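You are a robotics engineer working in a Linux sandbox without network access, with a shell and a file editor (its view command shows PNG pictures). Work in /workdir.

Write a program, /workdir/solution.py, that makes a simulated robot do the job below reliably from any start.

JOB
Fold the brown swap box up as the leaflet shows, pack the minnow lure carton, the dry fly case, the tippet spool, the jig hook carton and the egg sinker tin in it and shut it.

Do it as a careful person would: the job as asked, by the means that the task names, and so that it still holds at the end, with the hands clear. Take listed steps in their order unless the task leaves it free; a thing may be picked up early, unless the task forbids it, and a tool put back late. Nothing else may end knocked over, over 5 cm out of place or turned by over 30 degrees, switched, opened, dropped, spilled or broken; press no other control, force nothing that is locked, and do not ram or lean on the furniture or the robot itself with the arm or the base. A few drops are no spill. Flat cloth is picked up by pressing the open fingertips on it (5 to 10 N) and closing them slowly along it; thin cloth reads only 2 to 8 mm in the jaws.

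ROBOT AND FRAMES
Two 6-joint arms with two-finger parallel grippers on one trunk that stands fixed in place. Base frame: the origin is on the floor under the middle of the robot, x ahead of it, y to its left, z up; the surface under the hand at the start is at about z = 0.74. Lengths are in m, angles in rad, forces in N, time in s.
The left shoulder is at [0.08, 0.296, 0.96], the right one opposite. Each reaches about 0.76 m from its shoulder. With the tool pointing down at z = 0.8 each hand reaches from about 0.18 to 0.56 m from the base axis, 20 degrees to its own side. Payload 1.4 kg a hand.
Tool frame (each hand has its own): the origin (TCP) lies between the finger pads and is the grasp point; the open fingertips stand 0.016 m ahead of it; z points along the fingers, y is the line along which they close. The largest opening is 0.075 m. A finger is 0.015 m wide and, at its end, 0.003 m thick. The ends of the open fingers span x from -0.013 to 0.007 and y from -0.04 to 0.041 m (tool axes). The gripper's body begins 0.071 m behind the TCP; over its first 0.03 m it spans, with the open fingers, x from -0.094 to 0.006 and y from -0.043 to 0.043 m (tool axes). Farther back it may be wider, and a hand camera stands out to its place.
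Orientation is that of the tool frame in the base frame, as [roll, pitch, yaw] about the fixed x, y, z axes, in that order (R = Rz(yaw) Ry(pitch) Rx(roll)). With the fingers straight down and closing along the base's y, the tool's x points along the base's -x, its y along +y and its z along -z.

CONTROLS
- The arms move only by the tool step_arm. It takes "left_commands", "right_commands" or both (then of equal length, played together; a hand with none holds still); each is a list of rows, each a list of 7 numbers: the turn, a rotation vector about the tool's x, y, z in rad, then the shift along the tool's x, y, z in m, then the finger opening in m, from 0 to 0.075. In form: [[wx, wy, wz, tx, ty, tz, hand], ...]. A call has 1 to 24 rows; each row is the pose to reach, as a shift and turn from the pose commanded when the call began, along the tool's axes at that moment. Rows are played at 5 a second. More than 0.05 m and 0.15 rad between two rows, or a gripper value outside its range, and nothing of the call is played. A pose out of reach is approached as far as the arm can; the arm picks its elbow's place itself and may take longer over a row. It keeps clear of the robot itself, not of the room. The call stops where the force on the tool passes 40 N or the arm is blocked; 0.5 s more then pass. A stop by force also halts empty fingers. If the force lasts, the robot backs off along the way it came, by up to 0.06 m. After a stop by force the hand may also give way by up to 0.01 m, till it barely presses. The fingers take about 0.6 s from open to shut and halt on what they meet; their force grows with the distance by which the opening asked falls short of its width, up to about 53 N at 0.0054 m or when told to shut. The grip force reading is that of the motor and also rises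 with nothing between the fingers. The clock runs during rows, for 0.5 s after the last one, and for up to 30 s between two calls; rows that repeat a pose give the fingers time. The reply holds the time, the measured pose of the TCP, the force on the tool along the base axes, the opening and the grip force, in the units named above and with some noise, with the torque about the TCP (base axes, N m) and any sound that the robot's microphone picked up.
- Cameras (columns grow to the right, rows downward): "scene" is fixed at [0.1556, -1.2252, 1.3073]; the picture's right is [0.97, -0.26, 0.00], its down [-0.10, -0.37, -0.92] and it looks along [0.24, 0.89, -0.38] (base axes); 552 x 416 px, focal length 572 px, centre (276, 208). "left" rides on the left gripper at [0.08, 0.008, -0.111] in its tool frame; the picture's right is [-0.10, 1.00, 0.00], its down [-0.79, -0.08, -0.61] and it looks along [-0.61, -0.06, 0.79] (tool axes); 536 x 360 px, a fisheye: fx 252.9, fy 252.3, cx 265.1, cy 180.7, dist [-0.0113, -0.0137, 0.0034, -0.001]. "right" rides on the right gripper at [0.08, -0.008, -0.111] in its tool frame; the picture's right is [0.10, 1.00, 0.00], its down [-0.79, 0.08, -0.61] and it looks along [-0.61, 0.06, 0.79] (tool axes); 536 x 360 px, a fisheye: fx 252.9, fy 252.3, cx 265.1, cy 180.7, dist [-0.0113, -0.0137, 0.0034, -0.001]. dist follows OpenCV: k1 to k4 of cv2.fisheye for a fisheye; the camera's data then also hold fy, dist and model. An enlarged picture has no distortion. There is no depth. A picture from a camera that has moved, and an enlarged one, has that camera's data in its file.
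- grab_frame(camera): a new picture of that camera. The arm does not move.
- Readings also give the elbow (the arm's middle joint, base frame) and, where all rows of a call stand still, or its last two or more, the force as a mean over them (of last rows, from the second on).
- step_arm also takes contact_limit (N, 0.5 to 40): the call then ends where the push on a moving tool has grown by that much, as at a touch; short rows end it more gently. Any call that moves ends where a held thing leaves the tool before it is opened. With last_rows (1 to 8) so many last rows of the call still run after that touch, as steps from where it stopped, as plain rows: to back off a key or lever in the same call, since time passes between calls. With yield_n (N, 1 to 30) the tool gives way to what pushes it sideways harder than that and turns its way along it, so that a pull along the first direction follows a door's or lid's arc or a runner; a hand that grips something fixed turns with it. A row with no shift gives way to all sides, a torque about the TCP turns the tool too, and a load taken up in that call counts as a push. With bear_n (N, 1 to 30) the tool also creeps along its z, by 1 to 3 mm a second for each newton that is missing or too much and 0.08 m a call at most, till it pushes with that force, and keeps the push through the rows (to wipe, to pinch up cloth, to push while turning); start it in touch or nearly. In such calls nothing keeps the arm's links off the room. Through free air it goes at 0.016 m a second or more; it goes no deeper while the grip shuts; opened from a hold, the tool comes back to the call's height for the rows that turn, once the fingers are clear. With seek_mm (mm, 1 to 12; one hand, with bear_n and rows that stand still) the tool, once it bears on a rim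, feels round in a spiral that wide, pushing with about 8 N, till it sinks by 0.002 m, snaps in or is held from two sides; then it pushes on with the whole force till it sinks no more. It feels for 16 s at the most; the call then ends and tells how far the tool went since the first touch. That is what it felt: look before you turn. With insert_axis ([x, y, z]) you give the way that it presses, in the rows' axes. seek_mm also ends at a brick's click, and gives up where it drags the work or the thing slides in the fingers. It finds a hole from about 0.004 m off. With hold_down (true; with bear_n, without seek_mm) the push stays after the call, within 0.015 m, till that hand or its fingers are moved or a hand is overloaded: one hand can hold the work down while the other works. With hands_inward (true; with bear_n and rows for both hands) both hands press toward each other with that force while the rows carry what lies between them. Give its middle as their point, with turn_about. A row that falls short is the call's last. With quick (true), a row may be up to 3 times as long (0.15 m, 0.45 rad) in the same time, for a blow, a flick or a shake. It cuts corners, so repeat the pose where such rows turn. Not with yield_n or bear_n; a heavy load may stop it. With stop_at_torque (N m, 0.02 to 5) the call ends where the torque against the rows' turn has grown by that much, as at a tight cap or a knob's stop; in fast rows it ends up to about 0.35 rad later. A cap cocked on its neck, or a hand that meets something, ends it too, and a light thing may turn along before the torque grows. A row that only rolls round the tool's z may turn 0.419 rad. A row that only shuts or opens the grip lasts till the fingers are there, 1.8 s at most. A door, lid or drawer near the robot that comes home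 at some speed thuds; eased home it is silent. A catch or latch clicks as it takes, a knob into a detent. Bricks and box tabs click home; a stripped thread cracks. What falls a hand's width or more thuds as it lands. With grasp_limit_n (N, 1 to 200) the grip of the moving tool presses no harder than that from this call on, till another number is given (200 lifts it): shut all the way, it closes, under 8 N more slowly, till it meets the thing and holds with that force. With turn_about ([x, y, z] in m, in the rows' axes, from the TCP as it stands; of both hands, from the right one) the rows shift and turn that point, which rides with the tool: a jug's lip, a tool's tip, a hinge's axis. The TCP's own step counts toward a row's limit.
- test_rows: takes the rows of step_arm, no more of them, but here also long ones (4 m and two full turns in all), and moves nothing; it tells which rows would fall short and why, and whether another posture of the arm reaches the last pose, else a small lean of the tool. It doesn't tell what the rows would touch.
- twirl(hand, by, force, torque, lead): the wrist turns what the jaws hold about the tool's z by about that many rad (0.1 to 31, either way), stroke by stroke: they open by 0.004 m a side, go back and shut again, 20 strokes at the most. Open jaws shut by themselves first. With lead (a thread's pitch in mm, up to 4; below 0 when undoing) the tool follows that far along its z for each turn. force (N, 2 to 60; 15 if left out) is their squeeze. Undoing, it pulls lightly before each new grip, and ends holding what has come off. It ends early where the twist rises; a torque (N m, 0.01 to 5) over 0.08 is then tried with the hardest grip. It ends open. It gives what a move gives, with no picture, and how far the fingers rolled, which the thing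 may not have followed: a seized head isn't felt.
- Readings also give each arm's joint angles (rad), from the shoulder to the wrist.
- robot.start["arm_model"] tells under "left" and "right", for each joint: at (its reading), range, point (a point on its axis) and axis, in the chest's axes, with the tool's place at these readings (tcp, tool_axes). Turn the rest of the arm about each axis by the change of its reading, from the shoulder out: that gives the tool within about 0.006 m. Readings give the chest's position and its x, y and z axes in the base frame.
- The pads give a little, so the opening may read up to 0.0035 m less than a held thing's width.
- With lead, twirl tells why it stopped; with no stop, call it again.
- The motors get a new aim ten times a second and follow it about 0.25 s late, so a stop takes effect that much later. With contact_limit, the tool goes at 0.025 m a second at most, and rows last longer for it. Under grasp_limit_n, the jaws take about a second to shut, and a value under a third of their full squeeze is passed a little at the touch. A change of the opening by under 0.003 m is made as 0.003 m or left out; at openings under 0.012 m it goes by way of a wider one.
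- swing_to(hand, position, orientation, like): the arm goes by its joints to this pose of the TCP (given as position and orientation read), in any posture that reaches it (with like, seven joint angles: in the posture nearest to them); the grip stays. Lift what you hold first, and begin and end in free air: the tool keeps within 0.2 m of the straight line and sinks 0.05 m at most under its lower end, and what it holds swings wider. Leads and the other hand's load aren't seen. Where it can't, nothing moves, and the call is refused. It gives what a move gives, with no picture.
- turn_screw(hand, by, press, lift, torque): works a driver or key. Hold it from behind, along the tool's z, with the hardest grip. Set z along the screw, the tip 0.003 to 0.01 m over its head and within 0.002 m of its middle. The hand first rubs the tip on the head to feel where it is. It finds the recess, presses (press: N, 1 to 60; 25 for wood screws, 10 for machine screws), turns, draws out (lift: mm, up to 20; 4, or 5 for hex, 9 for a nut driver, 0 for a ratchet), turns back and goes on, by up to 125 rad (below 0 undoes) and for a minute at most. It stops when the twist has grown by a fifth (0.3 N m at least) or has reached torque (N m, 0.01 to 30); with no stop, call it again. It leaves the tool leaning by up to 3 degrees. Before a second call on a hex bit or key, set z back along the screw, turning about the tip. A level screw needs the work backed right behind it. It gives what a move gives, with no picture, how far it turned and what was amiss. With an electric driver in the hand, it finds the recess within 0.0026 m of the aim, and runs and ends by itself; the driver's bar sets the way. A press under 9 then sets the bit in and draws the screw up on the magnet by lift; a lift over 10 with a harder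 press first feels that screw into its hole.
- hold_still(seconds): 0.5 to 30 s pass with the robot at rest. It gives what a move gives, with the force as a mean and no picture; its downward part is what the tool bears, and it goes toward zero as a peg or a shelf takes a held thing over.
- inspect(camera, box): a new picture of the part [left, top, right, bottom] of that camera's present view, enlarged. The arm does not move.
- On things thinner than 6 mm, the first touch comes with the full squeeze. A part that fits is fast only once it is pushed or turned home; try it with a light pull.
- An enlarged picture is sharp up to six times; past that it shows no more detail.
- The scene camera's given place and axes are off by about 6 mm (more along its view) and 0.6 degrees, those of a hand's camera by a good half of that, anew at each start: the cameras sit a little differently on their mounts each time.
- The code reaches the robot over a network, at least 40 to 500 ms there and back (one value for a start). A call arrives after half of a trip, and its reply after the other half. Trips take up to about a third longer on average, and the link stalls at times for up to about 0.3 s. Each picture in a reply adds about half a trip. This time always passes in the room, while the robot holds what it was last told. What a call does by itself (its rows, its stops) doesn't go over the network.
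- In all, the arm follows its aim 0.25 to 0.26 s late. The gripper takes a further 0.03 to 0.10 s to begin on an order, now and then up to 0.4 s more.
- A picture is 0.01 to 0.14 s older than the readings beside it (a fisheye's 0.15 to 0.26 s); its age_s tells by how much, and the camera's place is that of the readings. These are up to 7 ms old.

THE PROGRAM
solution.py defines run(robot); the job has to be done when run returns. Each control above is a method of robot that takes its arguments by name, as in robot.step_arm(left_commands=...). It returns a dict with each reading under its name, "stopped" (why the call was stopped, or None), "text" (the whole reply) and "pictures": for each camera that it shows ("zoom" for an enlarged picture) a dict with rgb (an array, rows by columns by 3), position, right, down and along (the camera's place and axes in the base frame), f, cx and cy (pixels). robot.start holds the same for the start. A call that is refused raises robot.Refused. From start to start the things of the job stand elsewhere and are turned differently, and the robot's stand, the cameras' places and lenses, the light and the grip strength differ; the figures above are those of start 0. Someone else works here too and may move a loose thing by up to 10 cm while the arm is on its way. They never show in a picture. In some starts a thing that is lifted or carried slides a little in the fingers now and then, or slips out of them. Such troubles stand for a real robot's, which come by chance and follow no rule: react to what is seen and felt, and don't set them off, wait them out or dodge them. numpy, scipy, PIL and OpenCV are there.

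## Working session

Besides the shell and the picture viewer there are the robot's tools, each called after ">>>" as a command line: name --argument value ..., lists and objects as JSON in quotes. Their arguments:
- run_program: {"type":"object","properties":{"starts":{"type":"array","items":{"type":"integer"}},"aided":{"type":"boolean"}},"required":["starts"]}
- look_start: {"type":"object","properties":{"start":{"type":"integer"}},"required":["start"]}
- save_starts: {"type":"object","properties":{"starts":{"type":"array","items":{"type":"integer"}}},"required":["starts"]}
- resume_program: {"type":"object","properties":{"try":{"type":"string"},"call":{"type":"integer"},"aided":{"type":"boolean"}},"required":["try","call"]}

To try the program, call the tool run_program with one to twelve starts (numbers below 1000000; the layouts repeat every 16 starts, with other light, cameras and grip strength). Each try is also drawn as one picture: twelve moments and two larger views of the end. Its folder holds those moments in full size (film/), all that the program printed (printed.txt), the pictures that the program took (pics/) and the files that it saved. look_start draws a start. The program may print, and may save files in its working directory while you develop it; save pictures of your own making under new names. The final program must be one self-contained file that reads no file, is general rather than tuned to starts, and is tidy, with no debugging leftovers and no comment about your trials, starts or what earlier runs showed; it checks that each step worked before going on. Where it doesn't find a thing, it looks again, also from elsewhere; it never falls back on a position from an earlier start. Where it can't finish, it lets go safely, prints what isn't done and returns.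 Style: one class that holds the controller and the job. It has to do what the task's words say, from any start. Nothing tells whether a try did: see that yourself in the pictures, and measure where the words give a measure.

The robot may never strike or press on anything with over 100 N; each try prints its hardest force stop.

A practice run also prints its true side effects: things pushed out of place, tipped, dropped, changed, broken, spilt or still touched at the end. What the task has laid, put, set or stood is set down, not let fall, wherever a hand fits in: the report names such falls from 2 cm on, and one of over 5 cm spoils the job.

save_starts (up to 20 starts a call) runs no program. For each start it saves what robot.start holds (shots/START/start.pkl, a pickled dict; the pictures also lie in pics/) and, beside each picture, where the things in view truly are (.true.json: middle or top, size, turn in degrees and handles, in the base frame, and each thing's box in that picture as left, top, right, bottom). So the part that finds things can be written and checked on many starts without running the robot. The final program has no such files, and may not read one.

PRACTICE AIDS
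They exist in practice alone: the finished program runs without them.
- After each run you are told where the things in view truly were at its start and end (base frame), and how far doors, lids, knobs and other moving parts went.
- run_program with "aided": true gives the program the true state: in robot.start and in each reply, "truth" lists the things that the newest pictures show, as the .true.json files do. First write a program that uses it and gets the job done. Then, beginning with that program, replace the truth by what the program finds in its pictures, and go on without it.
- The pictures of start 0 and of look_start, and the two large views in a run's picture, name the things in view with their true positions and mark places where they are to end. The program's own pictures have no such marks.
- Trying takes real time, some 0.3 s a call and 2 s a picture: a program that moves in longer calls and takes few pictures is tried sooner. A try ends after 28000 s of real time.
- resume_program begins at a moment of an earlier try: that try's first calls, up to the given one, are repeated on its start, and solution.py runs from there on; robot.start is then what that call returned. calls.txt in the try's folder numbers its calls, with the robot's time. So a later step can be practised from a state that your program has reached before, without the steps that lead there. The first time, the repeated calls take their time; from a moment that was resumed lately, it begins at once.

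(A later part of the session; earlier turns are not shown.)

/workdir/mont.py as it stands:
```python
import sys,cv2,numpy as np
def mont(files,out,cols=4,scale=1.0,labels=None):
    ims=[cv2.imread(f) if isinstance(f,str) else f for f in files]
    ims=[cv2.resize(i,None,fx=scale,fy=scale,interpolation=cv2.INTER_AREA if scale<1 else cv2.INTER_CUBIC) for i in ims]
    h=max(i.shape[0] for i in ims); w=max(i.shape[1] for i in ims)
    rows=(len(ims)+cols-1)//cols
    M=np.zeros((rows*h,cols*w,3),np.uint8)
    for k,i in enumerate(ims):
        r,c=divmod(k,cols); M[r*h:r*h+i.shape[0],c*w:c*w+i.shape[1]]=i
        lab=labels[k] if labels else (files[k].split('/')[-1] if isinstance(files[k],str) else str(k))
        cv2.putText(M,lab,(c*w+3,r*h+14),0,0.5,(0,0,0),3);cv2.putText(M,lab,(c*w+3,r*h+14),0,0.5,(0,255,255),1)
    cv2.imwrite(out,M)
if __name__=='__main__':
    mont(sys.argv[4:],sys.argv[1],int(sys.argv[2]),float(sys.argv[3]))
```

```bash
cd /workdir && sh lg.sh 058 43 . 170 | sed -n '/== pack/,$p' | head -150; cat lg.sh; ls runs/058_start43 | head -50
```

```text
===== pack
 remark arrange 0.008 [ 0.385 -0.179 -10. ]
 look 0509 0.83 lead 21 d -3 -5 -0 at 382 -183 -10 back 41/? lid 18/?
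 spot 511 l minnow 0.84 [-0. 5.] 2 [ 64. 335.]
 spot 511 l dry fl -0.89 [-1. 6.] -1 [-28. 360.]
 spot 511 l tippet 0.68 [-10. -9.] 0 [ 76. 221.]
 spot 511 l jig ho 1.01 [-1. 4.] -0 [-11. 267.]
 spot 511 l egg si 1.08 [-4. 5.] 0 [-81. 250.]
 spot 514 l minnow 0.90 [-9. 3.] 1 [ 56. 332.]
 spot 514 l dry fl 0.80 [-10. 1.] 2 [-36. 353.]
 spot 514 l tippet 0.72 [-9. -0.] 0 [ 75. 230.]
 spot 514 l jig ho 0.53 [-11. -5.] 0 [-20. 257.]
 spot 517 l jig ho 1.02 [-9. -2.] 0 [-10. 259.]
 spot 520 l minnow 0.73 [-10. -0.] -1 [ 57. 325.]
# 532 astride left t 1071.4 tip [ 57. 325.6 31.6] miss [1. 0.5 0.8] [-0.1 -0.2 0.2] F [3.1 0.7 3.6] gap 0.0581 grip 0.1
# 532 grasp left t 1071.4 tip [ 57. 325.6 31.6] miss [1. 0.5 0.8] [-0.1 -0.2 0.2] F [3.1 0.7 3.6] gap 0.0581 grip 0.1
 spot 536 l minnow 0.56 [-10. -2.] -2 [ 21. 352.]
 spot 539 l dry fl 0.74 [-9. -2.] 3 [-28. 347.]
# 548 astride left t 1089.2 tip [-28.1 347.3 31.7] miss [0.7 0.1 1. ] [-0.2 -0.1 -0.4] F [-5. 0.6 3.8] gap 0.0581 grip 0.2
# 548 grasp left t 1089.2 tip [-28.1 347.3 31.7] miss [0.7 0.1 1. ] [-0.2 -0.1 -0.4] F [-5. 0.6 3.8] gap 0.0581 grip 0.2
 spot 552 l dry fl 0.76 [-8. -2.] 4 [-26. 347.]
 spot 555 l tippet 0.87 [-9. -6.] 0 [ 82. 220.]
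# 564 astride left t 1107.1 tip [ 82. 219.8 8.9] miss [ 0.2 -0.4 -1.1] [-0.3 0.3 0.3] F [-9.3 4.3 1.5] gap 0.0751 grip 0.1
# 565 grasp left t 1110.2 tip [ 80.4 219.3 9.9] miss [-1.2 -0.9 0. ] [-0.2 -0.1 -0.2] F [ 4.3 -1.6 0.7] gap 0.0497 grip 7.1
 look 0567 0.88 268/306 d 3 1 -1 at 384 -180 -10 
# 572 laid left t 1122.5 tip [-51.9 -36. 8.4] miss [ 1.2 -0.4 6.6] [-0.1 -0.3 0.3] F [ 0.5 -1.6 2.9] gap 0.0494 grip 5.9
 spot 576 l tippet 1.09 [-4. 1.] 0 [-51. -23.]
 spot 579 l jig ho 0.76 [-8. -5.] 4 [-13. 257.]
# 589 astride left t 1141.7 tip [-13.1 257.4 9.7] miss [ 0.4 0. -1. ] [ 0. -0.2 -0.1] F [ 5.1 -1.2 -1.3] gap 0.0664 grip 0.1
# 590 grasp left t 1144.4 tip [-14.6 259. 11.3] miss [-0.4 1.6 0.7] [-0.1 0.3 0.5] F [-0.7 -0.6 0.8] gap 0.0375 grip 6.4
 look 0592 0.82 255/310 d 2 1 -0 at 384 -182 -10 
# 599 laid left t 1157.4 tip [-56.2 29.5 7.5] miss [-2.7 1.8 5.6] [0.3 0.3 0.1] F [ 2.4 -2.9 6.5] gap 0.0375 grip 6.3
 spot 603 l jig ho 0.82 [-6. 0.] 2 [-54. 38.]
 spot 606 l egg si 0.87 [-8. -3.] 0 [-77. 243.]
# 611 astride left t 1172.6 tip [-78.8 243.4 11.7] miss [-1.3 0.6 -0.3] [-0.2 0.5 0. ] F [-1. 1.1 -3.4] gap 0.0697 grip 0.0
# 612 grasp left t 1175.9 tip [-75.3 243.2 13.4] miss [ 2.5 -0.4 1.5] [-0.2 -0.5 0.2] F [ 1.9 -0.8 0.3] gap 0.0413 grip 6.6
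 look 0614 0.84 274/325 d 2 1 -1 at 384 -181 -10 
# 617 laid left t 1186.2 tip [ 9.7 -45.5 11.8] miss [-0.5 -2.6 10. ] [-0.7 -0.4 0.2] F [-0.2 0.6 3.6] gap 0.0413 grip 6.8
 spot 621 l egg si 1.08 [-6. 1.] 0 [ 12. -39.]
 spot 624 l minnow 0.60 [-8. -2.] 6 [ 26. 357.]
 spot 627 l minnow 0.61 [-14. -1.] -8 [ 14. 357.]
 spot 630 l minnow 0.63 [-11. 0.] -2 [ 9. 357.]
# 638 astride left t 1210.7 tip [ 8.6 355.8 11.1] miss [-0.3 -0.8 0.2] [-0.2 0.5 0.2] F [-6.9 0.4 -0.9] gap 0.0443 grip 0.0
# 639 grasp left t 1213.4 tip [ 10.8 357.1 9.8] miss [ 2.5 0.1 -1.1] [ 0. -0.6 -0.4] F [ 1.4 0.9 -0.5] gap 0.0294 grip 6.4
 look 0642 0.78 255/327 d 5 -4 2 at 383 -183 -10 
# 649 laid left t 1228.4 tip [60.9 0.5 8.8] miss [-2.1 -1.3 7. ] [-0.1 0.3 -0.1] F [-1.1 0.7 3.2] gap 0.0294 grip 6.5
 spot 653 l minnow 0.68 [-4. -7.] 1 [66. -2.]
 spot 656 l dry fl 0.44 [-21. -5.] 3 [-29. 346.]
 spot 659 l dry fl 0.34 [-28. -27.] -87 [-32. 323.]
 spot 662 l dry fl 0.25 [-10. -0.] -3 [-19. 350.]
 spot 663 s dry fl 0.22 [-6. 11.] -18 [-14. 364.]
 spot 666 l dry fl 0.30 [-5. -4.] -4 [-11. 350.]
 spot 669 l dry fl 0.27 [-7. 5.] 0 [-15. 358.]
 spot 672 l dry fl 0.26 [-13. -2.] 2 [-21. 347.]
 spot 673 s dry fl 0.22 [-7. 10.] -18 [-18. 363.]
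 spot 677 l dry fl 0.10 [-37. -21.] -18 [-41. 327.]
 spot 681 l dry fl 0.25 [-15. 1.] 2 [-23. 353.]
 spot 685 l dry fl 0.42 [-29. -11.] 0 [-27. 339.]
 spot 688 l dry fl 0.10 [-45. -27.] -20 [-45. 320.]
 spot 689 s dry fl 0.17 [-7. 11.] -23 [-14. 364.]
 spot 692 l dry fl 0.31 [-13. 0.] 12 [-20. 354.]
 spot 693 s dry fl 0.17 [-15. 5.] 16 [-22. 357.]
 spot 697 l dry fl 0.21 [-14. 3.] 7 [-21. 355.]
 remark TROUBLE the dry fly case is not in sight
 look 0702 0.73 lead 18 d -0 0 -0 at 380 -184 -9 back 34/37 lid 27/23
 look 0706 0.80 lead 2 d -3 2 1 at 377 -182 -9 back 40/37 lid 20/23
 look 0711 0.77 lead 27 d 4 -2 -1 at 381 -184 -9 back 38/37 lid 22/?
 spot 713 l minnow -0.78 [-11. -2.] 1 [60. 0.]
 spot 713 l dry fl 0.10 [ 28. -307.] -21 [70. 57.]
 spot 713 l tippet 1.05 [-9. 3.] 0 [-54. -20.]
 spot 713 l jig ho 0.49 [-9. 2.] 13 [-55. 39.]
 spot 713 l egg si 0.91 [-9. 1.] 0 [ 9. -40.]
 spot 716 l minnow 0.74 [-10. -10.] 3 [62. -9.]
 spot 716 l dry fl 0.12 [ 33. -302.] -12 [74. 60.]
 spot 716 l jig ho -0.77 [-7. 6.] 2 [-54. 43.]
 spot 719 l dry fl 0.22 [-7. 4.] 0 [-15. 356.]
 spot 719 l jig ho -0.86 [-10. 4.] 8 [-55. 40.]
 spot 720 s dry fl 0.16 [-7. 11.] -23 [-14. 364.]
 spot 720 s jig ho 0.10 [-26. -12.] -13 [-69. 23.]
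 spot 723 l dry fl 0.21 [-3. -4.] -4 [ -8. 350.]
 spot 723 l jig ho 0.10 [-26. -12.] -13 [-69. 23.]
 spot 726 l dry fl 0.25 [-7. 4.] 0 [ -8. 356.]
 spot 726 l jig ho 0.10 [-26. -12.] -13 [-67. 22.]
 spot 729 l dry fl 0.23 [-26. 17.] 90 [-35. 364.]
 spot 729 l jig ho -0.79 [-5. 7.] -0 [-50. 42.]
 spot 730 s dry fl 0.16 [-7. 11.] -23 [-14. 364.]
 spot 730 s jig ho 0.10 [-21. -9.] -21 [-65. 26.]
 spot 734 l dry fl 0.12 [ -81. -306.] 77 [-37. 39.]
 spot 734 l jig ho 0.83 [-7. 2.] 0 [-52. 40.]
 spot 738 l dry fl 0.15 [ 15. -13.] 69 [ 10. 344.]
 spot 742 l dry fl 0.25 [-23. -46.] -9 [-23. 304.]
 spot 745 l dry fl 0.10 [-51. -70.] -28 [-43. 275.]
 spot 746 s dry fl 0.17 [-7. 11.] -23 [-14. 364.]
 spot 749 l dry fl 0.25 [3. 5.] 12 [ -4. 361.]
 spot 750 s dry fl 0.16 [-7. 12.] -23 [-14. 365.]
 spot 754 l dry fl 0.14 [18. -5.] 89 [ 13. 353.]
 spot 756 l dry fl 0.14 [18. -5.] 89 [ 13. 353.]
 spot 760 l dry fl 0.18 [12. 32.] -86 [ 1. 388.]
 spot 763 l dry fl 0.22 [-6. 4.] 0 [-15. 357.]
 spot 764 s dry fl 0.16 [-7. 12.] -23 [-14. 365.]
 spot 767 l dry fl 0.22 [-4. -3.] -2 [ -9. 351.]
 spot 770 l dry fl 0.26 [-5. 4.] 2 [ -9. 356.]
 spot 773 l dry fl 0.23 [-27. 17.] 90 [-36. 364.]
 spot 774 s dry fl 0.17 [-7. 12.] -23 [-14. 364.]
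 spot 778 l dry fl 0.10 [-51. -70.] -28 [-44. 277.]
 spot 782 l dry fl 0.15 [4. 3.] -0 [ -2. 358.]
 spot 786 l dry fl 0.22 [-25. -51.] -12 [-24. 299.]
 spot 789 l dry fl 0.10 [-51. -70.] -28 [-42. 275.]
 spot 790 s dry fl 0.17 [-7. 11.] -24 [-14. 363.]
 spot 793 l dry fl 0.24 [5. 5.] 8 [ -3. 362.]
 spot 794 s dry fl 0.16 [-7. 12.] -23 [-14. 365.]
 spot 798 l dry fl 0.14 [-47. -70.] -8 [-41. 278.]
 remark TROUBLE the dry fly case is not in sight
 look 0803 0.78 lead 143 d 0 1 -0 at 381 -183 -9 back 40/37 lid 20/23 wingN 79/88
 look 0807 0.80 lead 2 d -2 2 1 at 378 -181 -9 back 40/37 lid 20/23 wingN 79/88
 look 0812 0.76 lead 14 d 3 -2 -1 at 382 -184 -9 back 40/37 lid 20/? wingN 79/88
 spot 814 l minnow -0.73 [-10. -4.] 6 [60. -2.]
 spot 814 l dry fl 0.10 [-51. -70.] -28 [-47. 276.]
 spot 814 l tippet 1.05 [-9. 4.] 0 [-55. -20.]
 spot 814 l jig ho 0.55 [-7. 4.] 3 [-54. 42.]
 spot 814 l egg si 0.92 [-8. 2.] 0 [ 10. -39.]
 spot 817 l minnow 0.72 [-9. -9.] 4 [62. -9.]
 spot 817 l dry fl 0.12 [ 50. -361.] 74 [100. 4.]
 spot 817 l jig ho -0.77 [-7. 5.] 1 [-54. 42.]
 spot 820 l dry fl 0.22 [-6. 4.] 0 [-14. 357.]
 spot 820 l jig ho -0.86 [-9. 4.] 9 [-56. 41.]
 spot 821 s dry fl 0.17 [-7. 10.] -23 [-17. 362.]
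 spot 821 s jig ho 0.10 [-25. -12.] -12 [-69. 22.]
 spot 824 l dry fl 0.22 [-2. -4.] -6 [ -9. 350.]
 spot 824 l jig ho 0.10 [-25. -12.] -12 [-69. 22.]
 spot 827 l dry fl 0.26 [-5. 4.] 1 [ -8. 356.]
 spot 827 l jig ho 0.10 [-25. -12.] -12 [-67. 22.]
 spot 830 l dry fl 0.24 [-25. 15.] 88 [-35. 363.]
 spot 830 l jig ho -0.78 [-7. 7.] -2 [-52. 43.]
 spot 831 s dry fl 0.17 [-7. 10.] -23 [-16. 362.]
 spot 831 s jig ho 0.10 [-23. -9.] -23 [-67. 26.]
 spot 835 l dry fl 0.10 [-51. -70.] -28 [-45. 277.]
 spot 835 l jig ho 0.84 [-7. 1.] 2 [-53. 40.]
 spot 839 l dry fl 0.15 [4. 3.] 0 [ -2. 359.]
 spot 843 l dry fl 0.21 [ 8. 19.] -87 [ -3. 375.]
 spot 846 l dry fl 0.10 [-51. -70.] -28 [-42. 275.]
 spot 847 s dry fl 0.17 [-7. 10.] -23 [-14. 362.]
 spot 850 l dry fl 0.22 [8. 4.] 2 [ 1. 360.]
 spot 851 s dry fl 0.16 [-7. 10.] -23 [-15. 363.]
 spot 855 l dry fl 0.14 [19. -6.] 84 [ 13. 351.]
 spot 857 l dry fl 0.14 [19. -6.] 84 [ 13. 351.]
 spot 861 l dry fl 0.19 [13. 26.] -86 [ 2. 382.]
 spot 864 l dry fl 0.22 [-7. 4.] 0 [-14. 356.]
 spot 865 s dry fl 0.17 [-7. 10.] -23 [-14. 362.]
 spot 868 l dry fl 0.21 [-3. -4.] -5 [ -6. 351.]
#!/bin/sh
# lg.sh run start [regex] [width]
d=$(ls -d runs/$1_start$2); grep -v '^  >' $d/log.txt | grep -v '^ *File\|^ *[~^]*$\|^    [a-z]' | grep -- "${3:-.}" | sed 's/  */ /g' | cut -c1-${4:-170}
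calls.txt
ck_find.pkl
ck_fold_back.pkl
ck_fold_ears.pkl
ck_fold_front.pkl
ck_fold_sides.pkl
ck_fold_wings.pkl
film
film.png
g_0049.pkl
g_0052.pkl
g_0055.pkl
g_0056.pkl
g_0059.pkl
g_0511.pkl
g_0514.pkl
g_0517.pkl
g_0520.pkl
g_0536.pkl
g_0539.pkl
g_0552.pkl
g_0555.pkl
g_0576.pkl
g_0579.pkl
g_0603.pkl
g_0606.pkl
g_0621.pkl
g_0624.pkl
g_0627.pkl
g_0630.pkl
g_0653.pkl
g_0656.pkl
g_0659.pkl
g_0662.pkl
g_0663.pkl
g_0666.pkl
g_0669.pkl
g_0672.pkl
g_0673.pkl
g_0677.pkl
g_0681.pkl
g_0685.pkl
g_0688.pkl
g_0689.pkl
g_0692.pkl
g_0693.pkl
g_0697.pkl
g_0713.pkl
g_0716.pkl
g_0719.pkl
```

```bash
cd /workdir && ls runs/058_start43/pics | awk -F_ '$1>505 && $1<665' | tr '\n' ' '; ls runs/058_start43/ | grep '^o_0[56]' | tr '\n' ' '; python3 rc.py 058 43 520 552 left; python3 rc.py 058 43 630 645 left
```

```text
510_zoom.json 510_zoom.png 512_right.json 512_right.png 523_zoom.json 523_zoom.png 525_right.json 525_right.png 538_zoom.json 538_zoom.png 540_right.json 540_right.png 542_zoom.json 542_zoom.png 544_right.json 544_right.png 560_zoom.json 560_zoom.png 562_left.json 562_left.png 564_left.json 564_left.png 568_left.json 568_left.png 571_left.json 571_left.png 574_left.json 574_left.png 590_left.json 590_left.png 593_left.json 593_left.png 606_left.json 606_left.png 610_left.json 610_left.png 622_zoom.json 622_zoom.png 631_left.json 631_left.png 634_left.json 634_left.png 647_zoom.json 647_zoom.png 659_left.json 659_left.png 662_left.json 662_left.png o_0509_left.jpg o_0509_scene.jpg o_0567_scene.jpg o_0592_scene.jpg o_0614_scene.jpg o_0642_scene.jpg 521 tip [493.5 129.4  35.7] cmd- [-2. -2. -7.] z [-0.01 -0.55 -0.83] yz -0.1 dq [ 4. 19. -3. -4. -6. -9.] F [-2.8  0.4  1.6] ff [0. 0. 0.] gap 0.0581
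522 tip [491.3 128.6  33.1] cmd- [-1.  1. -5.] z [-0.02 -0.55 -0.83] yz -0.6 dq [  2.  18. -15.  13.   7. -10.] F [-4.2  0.6  1.5] ff [0. 0. 0.] gap 0.0581
523 tip [492.4 129.2  33.6] cmd- [ 2.  3. -3.] z [-0.02 -0.55 -0.83] yz -0.7 dq [ -2.  14. -15.   9.  10.  -9.] F [-4.2  0.   0.5] ff [0. 0. 0.] gap 0.0581
524 tip [497.  128.2  35.2] cmd- [8. 1. 9.] z [-0.01 -0.55 -0.84] yz 0.4 dq [ -4. -15. -12.  -1.   6.  -9.] F [-3.3  0.2 -2.7] ff [0. 0. 0.] gap 0.0581
525 tip [495.4 130.4  34.9] cmd- [-1.  1.  6.] z [-0.01 -0.55 -0.83] yz 0.0 dq [ -3. -16.   3.  13.  -4.  -9.] F [ 9.7 -2.6 -1.6] ff [0. 0. 0.] gap 0.0581
526 tip [494.7 128.5  29.8] cmd- [ -3.   2. -35.] z [-0.01 -0.56 -0.83] yz -0.3 dq [  8.  65.  27. -79.  26.  -5.] F [-4.4  2.5 12.7] ff [0. 0. 0.] gap 0.0581
527 tip [494.3 131.2  34.3] cmd- [ 4. -3.  5.] z [-0.02 -0.56 -0.83] yz -0.8 dq [ 11. -14.  -1.  -9.  19.   5.] F [-6.9  1.2 -0.8] ff [0. 0. 0.] gap 0.0581
528 tip [496.9 129.7  34.2] cmd- [ 0. -2.  2.] z [-0.01 -0.55 -0.84] yz 0.3 dq [  9. -12.  13. -15.  11.  -2.] F [ 9.1 -0.5  0. ] ff [0. 0. 0.] gap 0.0581
529 tip [496.5 131.1  32.8] cmd- [-5. -0. -9.] z [-0.01 -0.55 -0.83] yz 0.0 dq [  1.  13.  15. -16.  -6.   7.] F [ 1.3 -0.4  2.7] ff [0. 0. 0.] gap 0.0581
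530 tip [496.9 131.   32.8] cmd- [ -6.  -1. -10.] z [-0.01 -0.55 -0.83] yz 0.1 dq [  4.  15.  15. -12.  -6.   6.] F [ 2.6 -0.5  3.5] ff [0. 0. 0.] gap 0.0581
531 tip [496.2 130.1  32.9] cmd- [-12.  -0. -11.] z [-0.01 -0.55 -0.83] yz 0.0 dq [ 5. 18. 15. 10. -5.  4.] F [6.  0.  2.2] ff [0. 0. 0.] gap 0.0578
532 tip [496.1 130.2  32.5] cmd- [-13.  -1. -12.] z [-0.01 -0.55 -0.83] yz 0.0 dq [ 7. 19. 15. 13. -5. -7.] F [3.1 0.7 3.6] ff [0. 0. 0.] gap 0.0581
533 tip [495.7 129.6  33.1] cmd- [ -8.   2. -10.] z [-0.01 -0.55 -0.83] yz -0.0 dq [ 7. 17.  8. 10. 15. -6.] F [-0.7  0.3  2.9] ff [0. 0. 0.] gap 0.068
534 tip [493.3 128.7  75.8] cmd- [ 4. -0. 12.] z [-0.03 -0.55 -0.84] yz -0.9 dq [  3. -28.  -1.   2.  12.  -5.] F [-0.5 -0.2 -3.5] ff [0. 0. 0.] gap 0.068
535 tip [493.3 128.7  75.8] cmd- [ 4. -0. 12.] z [-0.03 -0.55 -0.84] yz -0.9 dq [  3. -28.  -1.   2.  12.  -5.] F [-0.1 -0.1 -2.1] ff [0. 0. 0.] gap 0.068
537 tip [409.3 171.1  79.7] cmd- [2. 3. 3.] z [ 0.01 -0.47 -0.88] yz -0.3 dq [ -5. -16.  10. -13.   7.   5.] F [ 3.  -0.8 -0.8] ff [0. 0. 0.] gap 0.0581
538 tip [409.3 171.1  79.7] cmd- [2. 3. 3.] z [ 0.01 -0.47 -0.88] yz -0.3 dq [ -5. -16.  10. -13.   7.   5.] F [ 4.7 -0.6 -1.4] ff [0. 0. 0.] gap 0.0581
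540 tip [407.9 167.8  35.6] cmd- [-2.  1. -7.] z [ 0.02 -0.46 -0.89] yz -0.5 dq [  2.  16.   6. -15.   6.   5.] F [1.5 0.6 1.8] ff [0. 0. 0.] gap 0.0581
541 tip [411.8 168.6  35. ] cmd- [ 3. -2. -2.] z [ 0.03 -0.47 -0.88] yz 0.2 dq [-0. 13. -8. -7. -7. -5.] F [-4.5  0.2  1.1] ff [0. 0. 0.] gap 0.0581
542 tip [411.6 167.4  36. ] cmd- [ 1. -2.  6.] z [ 0.03 -0.47 -0.88] yz 0.3 dq [  1. -12.  -7.  14.  -8.  -3.] F [ 3.4 -0.2 -2.2] ff [0. 0. 0.] gap 0.0581
543 tip [413.3 166.3  29.7] cmd- [ -7.   3. -32.] z [ 0.03 -0.49 -0.87] yz -0.2 dq [  3.  78.  30. -82.  12.  -5.] F [-8.5  3.4 20.3] ff [0. 0. 0.] gap 0.0575
544 tip [411.  167.4  34.2] cmd- [ 3. -0.  4.] z [ 0.02 -0.48 -0.88] yz 0.0 dq [11. -9. -9.  9. 26.  2.] F [ 5.1  0.1 -3.2] ff [0. 0. 0.] gap 0.0581
545 tip [411.2 167.   33.2] cmd- [ 2. -1. -4.] z [ 0.03 -0.47 -0.88] yz 0.4 dq [  8.  16. -10.  -7.  13.   7.] F [-3.   1.4  1.7] ff [0. 0. 0.] gap 0.0578
546 tip [411.  168.3  33.1] cmd- [-2. -1. -5.] z [ 0.02 -0.47 -0.88] yz -0.1 dq [-0. 19. -9.  6. -5.  8.] F [-5.   0.   1.9] ff [0. 0. 0.] gap 0.0581
547 tip [411.8 168.   32.9] cmd- [-6. -1. -9.] z [ 0.03 -0.47 -0.88] yz 0.1 dq [ 4. 22.  8. -8. -5.  6.] F [-1.5  0.5  3.6] ff [0. 0. 0.] gap 0.0581
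548 tip [411.  168.   32.6] cmd- [-11.  -0. -10.] z [ 0.02 -0.47 -0.88] yz -0.0 dq [ 6. 22. 12.  4. -3.  4.] F [-5.   0.6  3.8] ff [0. 0. 0.] gap 0.0581
549 tip [411.4 166.8  33.4] cmd- [-5.  2. -8.] z [ 0.02 -0.47 -0.88] yz 0.0 dq [  5.  16.  12. -12.  16.   9.] F [-0.9  0.   3.5] ff [0. 0. 0.] gap 0.068
550 tip [409.  169.8  76.7] cmd- [4. 2. 9.] z [ 0.02 -0.46 -0.89] yz -0.6 dq [ -4. -19. -14.  17.   6.   2.] F [-0.4  0.6 -2.1] ff [0. 0. 0.] gap 0.068
551 tip [409.  169.8  76.7] cmd- [4. 2. 9.] z [ 0.02 -0.46 -0.89] yz -0.6 dq [ -4. -19. -14.  17.   6.   2.] F [-0.4  0.2 -2.3] ff [0. 0. 0.] gap 0.068
631 tip [455.8 170.4  34.3] cmd- [-1.  3. -7.] z [-0.05 -0.55 -0.84] yz -0.7 dq [ -2.  10.  15. -25.   7.  14.] F [ 0.1 -0.2  1.5] ff [0. 0. 0.] gap 0.0443
632 tip [453.9 170.2  30.1] cmd- [ 4. -3.  7.] z [-0.05 -0.55 -0.84] yz -0.8 dq [  3. -17.   1.  -9.  -7.   9.] F [ 5.1 -0.5 -1.6] ff [0. 0. 0.] gap 0.0443
633 tip [454.4 168.   34.3] cmd- [ 6. -3. 11.] z [-0.05 -0.55 -0.83] yz -0.7 dq [  2. -19. -14.   7.  -5.  -7.] F [-1.2 -0.2 -3. ] ff [0. 0. 0.] gap 0.0443
634 tip [462.8 168.3  38.2] cmd- [6. 0. 8.] z [-0.03 -0.55 -0.83] yz 0.8 dq [ -0. -18.  -5.  -6.   5.  -4.] F [ 0.6  0.  -2.1] ff [0. 0. 0.] gap 0.0443
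635 tip [457.4 169.2  37.3] cmd- [-3. -0.  3.] z [-0.05 -0.55 -0.83] yz -0.2 dq [  4. -16.  12.   3.   5.   8.] F [ 1.6 -0.3 -0.6] ff [0. 0. 0.] gap 0.0443
636 tip [455.7 168.6  36.3] cmd- [-2. -0. -7.] z [-0.05 -0.55 -0.83] yz -0.5 dq [  4.  13.   9. -17.   5.   6.] F [-4.   0.   2.2] ff [0. 0. 0.] gap 0.0443
637 tip [463.7 171.1   9.8] cmd- [ -9.   3. -14.] z [-0.02 -0.56 -0.83] yz 1.1 dq [  3.  27.  15. -10.  14.  -4.] F [0.6 1.2 8.3] ff [0. 0. 0.] gap 0.0443
638 tip [457.4 167.6  11.9] cmd- [ 4. -0.  7.] z [-0.05 -0.55 -0.83] yz -0.6 dq [  5. -19.  -4.   5.  14.   4.] F [-6.9  0.4 -0.9] ff [0. 0. 0.] gap 0.0443
639 tip [459.8 168.5  10.5] cmd- [-0. -1.  5.] z [-0.04 -0.55 -0.84] yz 0.4 dq [  5. -20.  12.  -4.   8.   0.] F [ 1.4  0.9 -0.5] ff [0. 0. 0.] gap 0.0294
640 tip [ 441.5 -128.1   65.7] cmd- [-1. -1. -4.] z [ 0.01 -0.57 -0.82] yz 7.8 dq [  6.  13. -12.   6.  11.   7.] F [-5.4  5.6 -1.7] ff [0. 0. 0.] gap 0.0294
641 tip [ 438.9 -188.8   66.5] cmd- [-2.  0. -5.] z [ 0.03 -0.57 -0.82] yz 9.8 dq [  4.  20. -25.  20.   7.   3.] F [-3.1  3.2  0. ] ff [0. 0. 0.] gap 0.0294
643 tip [ 443.8 -190.8   32.4] cmd- [  3.   4. -12.] z [ 0.04 -0.57 -0.82] yz 9.7 dq [ -5.  19.   4. -14.   9.   5.] F [ 0.2 -1.2  1.6] ff [0. 0. 0.] gap 0.0294
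644 tip [ 445.8 -192.3   29.2] cmd- [ 4.  2. -5.] z [ 0.05 -0.57 -0.82] yz 10.1 dq [-5. 12. -6. -5.  6. -8.] F [ 4.2 -5.4  1.1] ff [0. 0. 0.] gap 0.0294
645 tip [ 442.  -187.6   25.3] cmd- [ 4. -1. 11.] z [ 0.04 -0.56 -0.83] yz 9.1 dq [ -5. -17.  -2.   2.  -9.  -8.] F [ 0.6 -1.9 -1.5] ff [0. 0. 0.] gap 0.0294
```

```bash
cd /workdir && cat src/a_geo.py
```

```text
"""Fold a flat mailer blank into a box, pack five goods into it and shut it."""
import itertools
import math
from types import SimpleNamespace

import cv2
import numpy as np
from scipy import ndimage
from scipy.sparse.csgraph import dijkstra
from scipy.spatial import cKDTree
from scipy.spatial.transform import Rotation

HANDS = ("left", "right")
OTHER = {"left": "right", "right": "left"}
JOINTS = [0, 1, 3, 4, 5, 6]
TABLE = 0.74
CARD = 0.003
TIP = 0.016
OPEN = 0.075
ELBOW = 0.46
LEAD = 0.245
CARRY = 0.068
YAWS = (0, -10, 10, -20, 20, -30, 30)
GENTLE = 8
AJAR = 68
DOWN = np.diag([-1.0, 1.0, -1.0])
UP = np.array([0.0, 0.0, 1.0])
STIFFNESS = np.array([80.0, 80.0, 80.0, 10.0, 10.0, 10.0])


def vec(*v):
    return np.array(v, float)


PARK = {"left": vec(0.3, 0.4, 0.98), "right": vec(0.3, -0.45, 0.98)}
PLATFORM = np.array([[-0.3, -0.425, 0.79], [0.165, 0.425, 0.862]])
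EASEL = vec(0.84, 0, -0.54)
FINGER_BALLS = 14
AGREEING = 0.58


def unit(v):
    return v / (np.linalg.norm(v, axis=-1, keepdims=True) + 1e-12)


def rot(v):
    return cv2.Rodrigues(np.asarray(v, float))[0]


def unrot(R):
    return Rotation.from_matrix(R).as_rotvec()


def rx(deg):
    return rot((math.radians(deg), 0, 0))


def ry(deg):
    return rot((0, math.radians(deg), 0))


def rz(deg):
    return rot((0, 0, math.radians(deg)))


def sin(deg):
    return math.sin(math.radians(deg))


def cos(deg):
    return math.cos(math.radians(deg))


def pose(p=None, R=None, gap=None, force=(0, 0, 0), finger=0, at=(0, 0, 0)):
    """A place for the middle between the fingertips, or for one of them, and the force to push with there."""
    return SimpleNamespace(p=p, R=R, gap=gap, force=np.asarray(force, float), finger=finger, at=np.asarray(at, float))


def axes(z, y):
    """Tool axes with the fingers along z, closing as nearly along y as they can."""
    z = unit(np.asarray(z, float))
    y = unit(y - z * (z @ y))
    return np.c_[np.cross(y, z), y, z]


def lean(heading, tilt, roll=0):
    """Tool axes: fingers down, rolled about the vertical, then tipped so that they point toward a heading."""
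    return rz(heading) @ ry(-tilt) @ rz(roll - heading) @ DOWN


def squared(M):
    """The rotation nearest to a matrix of rounded axes."""
    u, _, vt = np.linalg.svd(np.asarray(M, float))
    return u @ vt


def project(pic, Q):
    """Pixels of points that are given in the camera's own axes."""
    f, fy = pic["f"], pic.get("fy", pic["f"])
    if pic.get("model") == "fisheye":
        r = np.hypot(Q[..., 0], Q[..., 1]) + 1e-12
        th = np.arctan2(r, Q[..., 2])
        k, t2 = pic["dist"], np.minimum(th, 1.5) ** 2
        s = th * (1 + t2 * (k[0] + t2 * (k[1] + t2 * (k[2] + t2 * k[3])))) / r
    else:
        s = 1 / np.maximum(Q[..., 2], 1e-4)
    return np.stack([pic["cx"] + f * Q[..., 0] * s, pic["cy"] + fy * Q[..., 1] * s], -1)


def sample(image, uv):
    """Bilinear values of a float image at an n x m x 2 array of pixels."""
    uv = uv.astype(np.float32)
    return cv2.remap(image, uv[..., 0], uv[..., 1], cv2.INTER_LINEAR, borderMode=cv2.BORDER_REPLICATE)


def blank_panels():
    """The blank lying flat, in the box frame: +y is the front wall, -y the lid, N and F the near and far side."""
    panels = {}

    def add(name, parent, pivot, axis, outline):
        panels[name] = SimpleNamespace(parent=parent, pivot=vec(*pivot, 1.5) / 1000, axis=vec(*axis),
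                                       outline=np.array(outline, float) / 1000)

    def both(*half):
        return list(half) + [(-x, y) for x, y in half[::-1]]

    add("base", None, (0, 0), (1, 0, 0), both((101.5, -81.5), (101.5, -79), (101.5, 78), (101.5, 81.5)))
    add("front", "base", (0, 81.5), (1, 0, 0), both((101.5, 81.5), (102.5, 88), (102.5, 124.3), (98.7, 124.3)))
    add("top", "front", (0, 124.3), (1, 0, 0), both((98.7, 124.3), (98.7, 131.2)))
    add("inner", "top", (0, 131.2), (1, 0, 0),
        both((98.7, 131.2), (95.8, 173), (73, 173), (71, 176), (41, 176), (39, 173)))
    add("back", "base", (0, -81.5), (-1, 0, 0), both((97.3, -125), (101.5, -125), (101.5, -81.5)))
    add("lid", "back", (0, -125), (-1, 0, 0),
        both((91.8, -278.5), (97.3, -278.5), (97.3, -270), (97.3, -130), (97.3, -125)))
    add("flap", "lid", (0, -278.5), (-1, 0, 0), both((80.7, -311.6), (91.8, -278.5)))
    for s, k in ((1, "F"), (-1, "N")):
        def own(*points):
            return [(s * x, y) for x, y in points][::s]

        add("side" + k, "base", (s * 101.5, 0), (0, -s, 0),
            own((101.5, -79), (104.8, -79), (142.6, -79), (144.5, -79), (144.5, 78), (142.6, 78), (104.8, 78),
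                (101.5, 78)))
        add("fear" + k, "side" + k, (s * 124, 78), (1, 0, 0),
            own((104.8, 78), (142.6, 78), (142.6, 114.7), (132.5, 134.7), (104.8, 134.7)))
        add("bear" + k, "side" + k, (s * 124, -79), (-1, 0, 0),
            own((104.8, -128.3), (132.5, -128.3), (142.6, -108.3), (142.6, -79), (104.8, -79)))
        add("wing" + k, "lid", (s * 97.3, -200), (0, -s, 0),
            own((97.3, -270), (132, -257), (132, -168.5), (125, -154.5), (117.3, -143.5), (108.7, -134.2),
                (97.3, -130)))
    return panels


PANELS = blank_panels()
NAMES = list(PANELS)


def panel_frames(angles):
    """Turn and shift of each panel from flat to folded, for crease angles (rad) in the order of NAMES."""
    frames = {"base": (np.eye(3), np.zeros(3))}
    for name, angle in zip(NAMES[1:], angles[1:]):
        panel = PANELS[name]
        R, t = frames[panel.parent]
        r = rot(panel.axis * angle)
        frames[name] = (R @ r, t + R @ (panel.pivot - r @ panel.pivot))
    return frames


def rim_samples():
    """Points along every panel's outline, with the outward direction, the panel, and the crease there (0: cut edge)."""
    edges = {tuple(np.r_[a, b].round(4)): i for i, panel in enumerate(PANELS.values())
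             for a, b in zip(panel.outline, np.roll(panel.outline, -1, 0))}
    rows = []
    for (x0, y0, x1, y1), i in edges.items():
        length, twin = math.hypot(x1 - x0, y1 - y0), edges.get((x1, y1, x0, y0))
        if length > 0.008:
            for t in np.linspace(0.003, length - 0.003, max(2, int(length / 0.005))) / length:
                rows.append(([x0 + (x1 - x0) * t, y0 + (y1 - y0) * t, CARD / 2], [(y1 - y0) / length, (x0 - x1) / length, 0],
                             i, 0 if twin is None else max(i, twin)))
    return SimpleNamespace(**dict(zip(("point", "outward", "panel", "crease"), map(np.array, zip(*rows)))))


def panel_map():
    """The number of the panel at each half millimetre of the flat blank."""
    labels = np.full((800, 1400), -1, np.int16)
    for i, panel in enumerate(PANELS.values()):
        cv2.fillPoly(labels, [np.round(panel.outline[:, ::-1] * 2000 + (700, 400)).astype(np.int32)], i)
    return labels


def ancestry():
    """Which creases move which panel."""
    table = np.zeros((len(NAMES), len(NAMES)))
    for i, name in enumerate(NAMES[1:], 1):
        table[i] = table[NAMES.index(PANELS[name].parent)]
        table[i, i] = 1
    return table


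def face_samples():
    """Points all over the flat blank, and their panels."""
    rows, columns = np.mgrid[:800:24, :1400:24].reshape(2, -1)
    panel = np.r_[PANEL_MAP[rows, columns], RIM.panel[::2]]
    point = np.r_[np.c_[rows / 2000 - 0.2, columns / 2000 - 0.35, np.full(len(rows), CARD / 2)], RIM.point[::2]]
    return SimpleNamespace(point=point[panel >= 0], panel=panel[panel >= 0])


RIM, PANEL_MAP, ANCESTRY = rim_samples(), panel_map(), ancestry()
FACES = face_samples()


def cast(turns, shifts, eye, targets):
    """How far along the rays to some targets (1 at the target) each panel is met first; infinite where it isn't."""
    start = np.einsum("pji,pj->pi", turns, eye - shifts)[:, None]
    way = (targets - eye) @ turns
    first = np.full(way.shape[:2], np.inf)
    for level in (0.0002, CARD / 2, CARD - 0.0002):
        t = (level - start[..., 2]) / np.where(np.abs(way[..., 2]) < 1e-9, 1e-9, way[..., 2])
        cell = np.clip((start[..., :2] + t[..., None] * way[..., :2]) * 2000 + (400.5, 700.5), 0, (799, 1399)).astype(int)
        met = (PANEL_MAP[cell[..., 0], cell[..., 1]] == np.arange(len(turns))[:, None]) & (t > 0)
        first = np.where(met, np.minimum(first, t), first)
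    return first


def good(width, length, height, hue, hue_spread, saturation, slot, pale_side=False):
    """A thing to pack: its size (round if as long as wide), colour and place in the box; points and normals of its outline,
    and points on its label and to either side of that."""
    turn = np.linspace(0, 2 * np.pi, 40, endpoint=False) + np.pi / 40
    normals = rim = np.c_[np.cos(turn), np.sin(turn), 0 * turn]
    label = np.r_[0.25 * rim[::4], 0.85 * rim[::4], 0.85 * rim[2::4]]
    if width != length:
        rim = normals / np.abs(normals).max(1, keepdims=True)
        normals = np.trunc(rim)
        label = np.array([(x, y, 0) for x in (0, -0.75, 0.75) for y in np.linspace(-0.8, 0.8, 10)])
    half = vec(width / 2, length / 2, 0)
    return SimpleNamespace(width=width, length=length, height=height, round=width == length, hue=hue, hue_spread=hue_spread,
                           saturation=saturation, pale_side=pale_side, slot=vec(*slot), rim=rim * half, normals=normals,
                           label=label * half + height * UP)


GOODS = {"minnow lure carton": good(0.03, 0.09, 0.024, 21, 8, 0.6, (0.063, 0.002)),
         "dry fly case": good(0.044, 0.066, 0.018, 110, 30, 0.25, (0.01, 0.018)),
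         "tippet spool": good(0.05, 0.05, 0.018, 186, 21, 0.22, (-0.053, -0.036), pale_side=True),
         "jig hook carton": good(0.038, 0.046, 0.018, 265, 30, 0.22, (-0.053, 0.022)),
         "egg sinker tin": good(0.042, 0.042, 0.02, 357, 14, 0.35, (0.01, -0.043))}


def outside(thing, place, points):
    """How far points lie outside the outline of a thing that stands at a place (x, y, yaw), seen from above."""
    offset = np.abs((points[..., :2] - place[:2]) @ rz(place[2])[:2, :2])
    if thing.round:
        return np.linalg.norm(offset, axis=-1) - thing.width / 2
    return (offset - (thing.width / 2, thing.length / 2)).max(-1)


def likeness(rgb, thing):
    """How much each pixel looks like a thing's colour, and like its label or glare on it; and its saturation,
    which counts below zero for another hue."""
    hue, saturation, value = np.moveaxis(cv2.cvtColor(cv2.GaussianBlur(rgb, (0, 0), 0.8) / 255, cv2.COLOR_RGB2HSV), 2, 0)
    astray = np.abs((hue - thing.hue + 180) % 360 - 180) - thing.hue_spread
    colour = np.clip(0.5 - 2 * astray / thing.hue_spread, 0, 1) * np.clip(value / 0.06 - 1.2, 0, 1)
    colour *= np.clip((saturation - thing.saturation) / 0.15 + 0.5, 0, 1)
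    white = np.clip((0.24 - saturation) / 0.14, 0, 1) * np.clip((value / np.percentile(value, 90) - 0.65) / 0.25, 0, 1)
    return np.stack([colour, white, saturation * np.clip((20 - astray) / 8, -1, 1)], 2).astype(np.float32)


def finger_parts(gap):
    """Convex pieces of the gripper in the tool frame, as corner points."""
    cuts = [(0.016, -0.006, 0.0025), (-0.012, -0.03, 0.0074), (-0.033, -0.05, 0.016), (-0.052, -0.08, 0.024),
            (-0.068, -0.094, 0.024)]
    parts = [np.array([[x, s * (gap / 2 + y), z] for z, x0, t in pair for x in (x0, 0.006) for y in (0, t)])
             for s in (1, -1) for pair in zip(cuts, cuts[1:])]
    return parts + [np.array([[x, y, z] for x in (-0.094, 0.008) for y in (-0.043, 0.043) for z in (-0.064, -0.1)])]


def fingertip(depth):
    """Corners of the end of the shut fingers, from the middle of their tips back to a depth, in tool axes."""
    thick = 0.003 + 0.17 * depth
    return np.array([[x, s * y, z] for x, y, z in ((.006, .003, 0), (-.006, .003, 0), (.006, thick, -depth),
                                                   (-.006 - .8 * depth, thick, -depth)) for s in (1, -1)])


def jaws(gap):
    """Points around the open fingers, from the middle between their tips, in tool axes."""
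    return np.array([[x, s * (gap / 2 + y), -depth] for depth, thick in ((0, .0025), (.01, .0043), (.02, .006), (.03, .008), (.042, .013))
                     for x in np.linspace(-.006 - .85 * depth, .006, 4) for y in (0, thick) for s in (1, -1)])


def finger_outline(gap):
    """Points, tangents and outward directions of the open fingers' silhouette as the hand camera sees it."""
    rows = []
    for s in (1, -1):
        for z in (13, 10, 6, 2, -2, -6, -10, -16, -22, -28, -34, -40):
            slope = 0.178 if z > -12 else 0.418
            rows.append(([6, s * (gap * 500 + 7.4 - slope * (z + 12)), z], [0, -s * slope, 1], [0, s, 0]))
        for z, inset in ((14, .49), (10, .45), (6, .38), (2, .34), (-3, .51), (-8, .74), (-14, 1.08), (-20, 1.56)):
            x = np.interp(z, [-33, -13, 16], [-50, -30, -6])
            rows.append(([x, s * (gap * 500 + inset), z], [0.85, 0, 1], [0, -s, 0]))
        rows += [([5, s * (gap * 500 + 1), 15.75], [0, 1, 0], [0, 0, 1])] * 3
    return [np.array(part, float) / 1000 for part in zip(*rows)]


def arm_balls(arm, q, gap):
    """Centres and radii of balls that cover the gripper, the wrist and the forearm."""
    p, R, points, joints = forward(arm, q)
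    half = gap / 2
    hand = [(x, s * (half + y), z, r) for s in (1, -1) for x, y, z, r in (
        (0, .002, .012, .006), (-.008, .003, -.004, .013), (-.002, .007, -.03, .011), (-.028, .007, -.03, .016),
        (-.008, .011, -.052, .016), (-.04, .011, -.052, .016), (-.07, .011, -.058, .016))]
    hand += [(x, y, -.083, .023) for x in (-.075, -.044, -.01) for y in (-.028, 0, .028)]
    hand += [(-.044, 0, z, .036) for z in (-.125, -.16, -.195)] + [(.01, 0, -.125, .02), (.05, 0, -.13, .02), (.09, 0, -.125, .03)]
    hand = np.array(hand)
    points[2] += 0.057 * (points[3] - points[2]) - 0.231 * np.cross(joints[2], points[3] - points[2])
    links = [*np.linspace(*points[2:4], 7), (points[3] + points[4]) / 2, *points[4:]]
    links.append(points[4] + 0.032 * np.sign((points[4] - points[3]) @ joints[4]) * joints[4])
    return np.r_[p + hand[:, :3] @ R.T, links], np.r_[hand[:, 3], [0.042] * len(links)]


def shoulder_balls(arm):
    """Centres and radii of balls that cover an arm's foot and upper arm."""
    points = forward(arm, arm.q)[2]
    return np.r_[np.linspace(points[0] * (1, 1, 0) + PLATFORM[1, 2] * UP, points[1], 3), np.linspace(*points[1:3], 6)], np.full(9, 0.058)


def camera_mount(hand):
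    s = 1 if hand == "left" else -1
    z, x = vec(-0.6088, -0.0598 * s, 0.791), vec(-0.0976 * s, 0.9952, 0)
    return vec(0.081, 0.0083 * s, -0.1107), squared(np.c_[x, np.cross(z, x), z])


def forward(arm, q):
    """TCP, tool axes, and a point and the axis of each joint."""
    R, t, points, axes = np.eye(3), np.zeros(3), np.empty((6, 3)), np.empty((6, 3))
    for i in range(6):
        points[i], axes[i] = R @ arm.points[i] + t, R @ arm.axes[i]
        R = R @ rot(arm.axes[i] * (q[i] - arm.at[i]))
        t = points[i] - R @ arm.points[i]
    return R @ arm.tcp + t, R @ arm.tool, points, axes


def rest_pose(arm):
    """Note where an arm's parts lie with all joints at zero."""
    tcp, arm.rest_tool, arm.rest_points, arm.rest_axes = forward(arm, np.zeros(6))
    arm.wrist = (vec(arm.rest_points[5, 0], arm.rest_points[4, 1], arm.rest_points[5, 2]) - tcp) @ arm.rest_tool


def inverse(arm, p, R):
    """Joint angles for a pose, and the room left to the joints' limits in rad (below 0: out of reach)."""
    side = np.sign(arm.rest_axes[0, 2])
    wrist = p + R @ arm.wrist - arm.rest_points[0]
    heading = math.atan2(wrist[1], wrist[0])
    M = rot((0, 0, -heading)) @ R @ arm.rest_tool.T
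    yaw = math.acos(np.clip(M[1, 1], -1, 1))
    pitch, roll = math.atan2(side * M[0, 1], side * M[2, 1]) % (2 * math.pi), math.atan2(side * M[1, 0], -side * M[1, 2])
    shoulder, upper, fore, palm = np.diff(arm.rest_points[[0, 1, 2, 3, 5]], axis=0)[:, [0, 2]]
    out = math.hypot(wrist[0], wrist[1]) - shoulder[0] - palm[1] * math.sin(pitch)
    rise = wrist[2] - shoulder[1] - palm[1] * math.cos(pitch)
    a, b = upper[1], math.hypot(*fore)
    fold = (out * out + rise * rise - a * a - b * b) / (2 * a * b)
    needed = math.acos(np.clip(fold, -1, 1)) - math.atan2(*fore)
    elbow = max(needed, ELBOW)
    bend = elbow + math.atan2(*fore)
    lift = math.atan2(out, rise) - math.atan2(b * math.sin(bend), a + b * math.cos(bend))
    q = vec(side * heading, lift, elbow, pitch - lift - elbow, yaw, roll)
    return q, min((q - arm.low).min(), (arm.high - q).min(), needed - ELBOW, 2 * (0.985 - fold))


def error_terms(arm, q, slack):
    """How the true joint angles depend on the unknown offsets, sag and backlash of an arm."""
    p, R, points, axes = forward(arm, q)
    masses = vec(1.1, 0.7, 0.45, 0.4, 0.65)
    centres = np.array([(points[1] + points[2]) / 2, (points[2] + points[3]) / 2, points[4], points[5],
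                        p + R @ vec(-0.04, 0, -0.1)])
    load = vec(0, *(9.81 * np.cross(UP, axes[j]) @ (masses[j - 1:] @ (centres[j - 1:] - points[j]))
                    for j in range(1, 5)), 0)
    return np.c_[np.eye(6), np.diag(load)[:, 1:5], np.diag(np.tanh(load / 0.1))[:, 3:5], np.diag(slack)]


# Layout of the estimated state: the box's shift and turn, its creases, the scene camera, and for each arm
# its joint errors, the shift of its foot and the turn and shift of its camera.
BOX, FOLDS, SCENE = slice(0, 6), slice(6, 21), slice(21, 27)
ARM = {hand: SimpleNamespace(joints=slice(i, i + 18), foot=slice(i + 18, i + 21), mount=slice(i + 21, i + 27))
       for hand, i in zip(HANDS, (27, 54))}
STATES = 81
```

```bash
cd /workdir && d=runs/058_start43; grep -n 'grab_frame' $d/calls.txt | awk -F'[: ]+' '$2>505 && $2<660' | cut -c1-80 | head -30; ls $d/pics/*left.png | awk -F'[/_]' '$5>555 && $5<730' | tr '\n' ' '
```

```text
509:509 1039.8 s grab_frame
511:511 1042.2 s grab_frame
514:514 1048.8 s grab_frame
517:517 1053.7 s grab_frame
520:520 1058.8 s grab_frame
536:536 1075.6 s grab_frame
539:539 1079.3 s grab_frame
552:552 1093.2 s grab_frame
555:555 1097.5 s grab_frame
576:576 1127.0 s grab_frame
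579:579 1130.9 s grab_frame
603:603 1161.9 s grab_frame
606:606 1166.5 s grab_frame
621:621 1190.6 s grab_frame
624:624 1195.8 s grab_frame
627:627 1198.6 s grab_frame
630:630 1201.6 s grab_frame
653:653 1233.2 s grab_frame
656:656 1238.4 s grab_frame
659:659 1242.0 s grab_frame
runs/058_start43/pics/562_left.png runs/058_start43/pics/564_left.png runs/058_start43/pics/568_left.png runs/058_start43/pics/571_left.png runs/058_start43/pics/574_left.png runs/058_start43/pics/590_left.png runs/058_start43/pics/593_left.png runs/058_start43/pics/606_left.png runs/058_start43/pics/610_left.png runs/058_start43/pics/631_left.png runs/058_start43/pics/634_left.png runs/058_start43/pics/659_left.png runs/058_start43/pics/662_left.png runs/058_start43/pics/677_left.png runs/058_start43/pics/680_left.png runs/058_start43/pics/683_left.png runs/058_start43/pics/686_left.png runs/058_start43/pics/710_left.png runs/058_start43/pics/713_left.png runs/058_start43/pics/716_left.png runs/058_start43/pics/719_left.png runs/058_start43/pics/723_left.png runs/058_start43/pics/726_left.png runs/058_start43/pics/729_left.png 
```

```bash
cd /workdir && d=runs/058_start43/pics; python3 mont.py v/a.jpg 3 1 $d/574_left.png $d/590_left.png $d/593_left.png $d/606_left.png $d/680_left.png $d/686_left.png $d/713_left.png $d/716_left.png $d/719_left.png
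```

```text
(no output)
```

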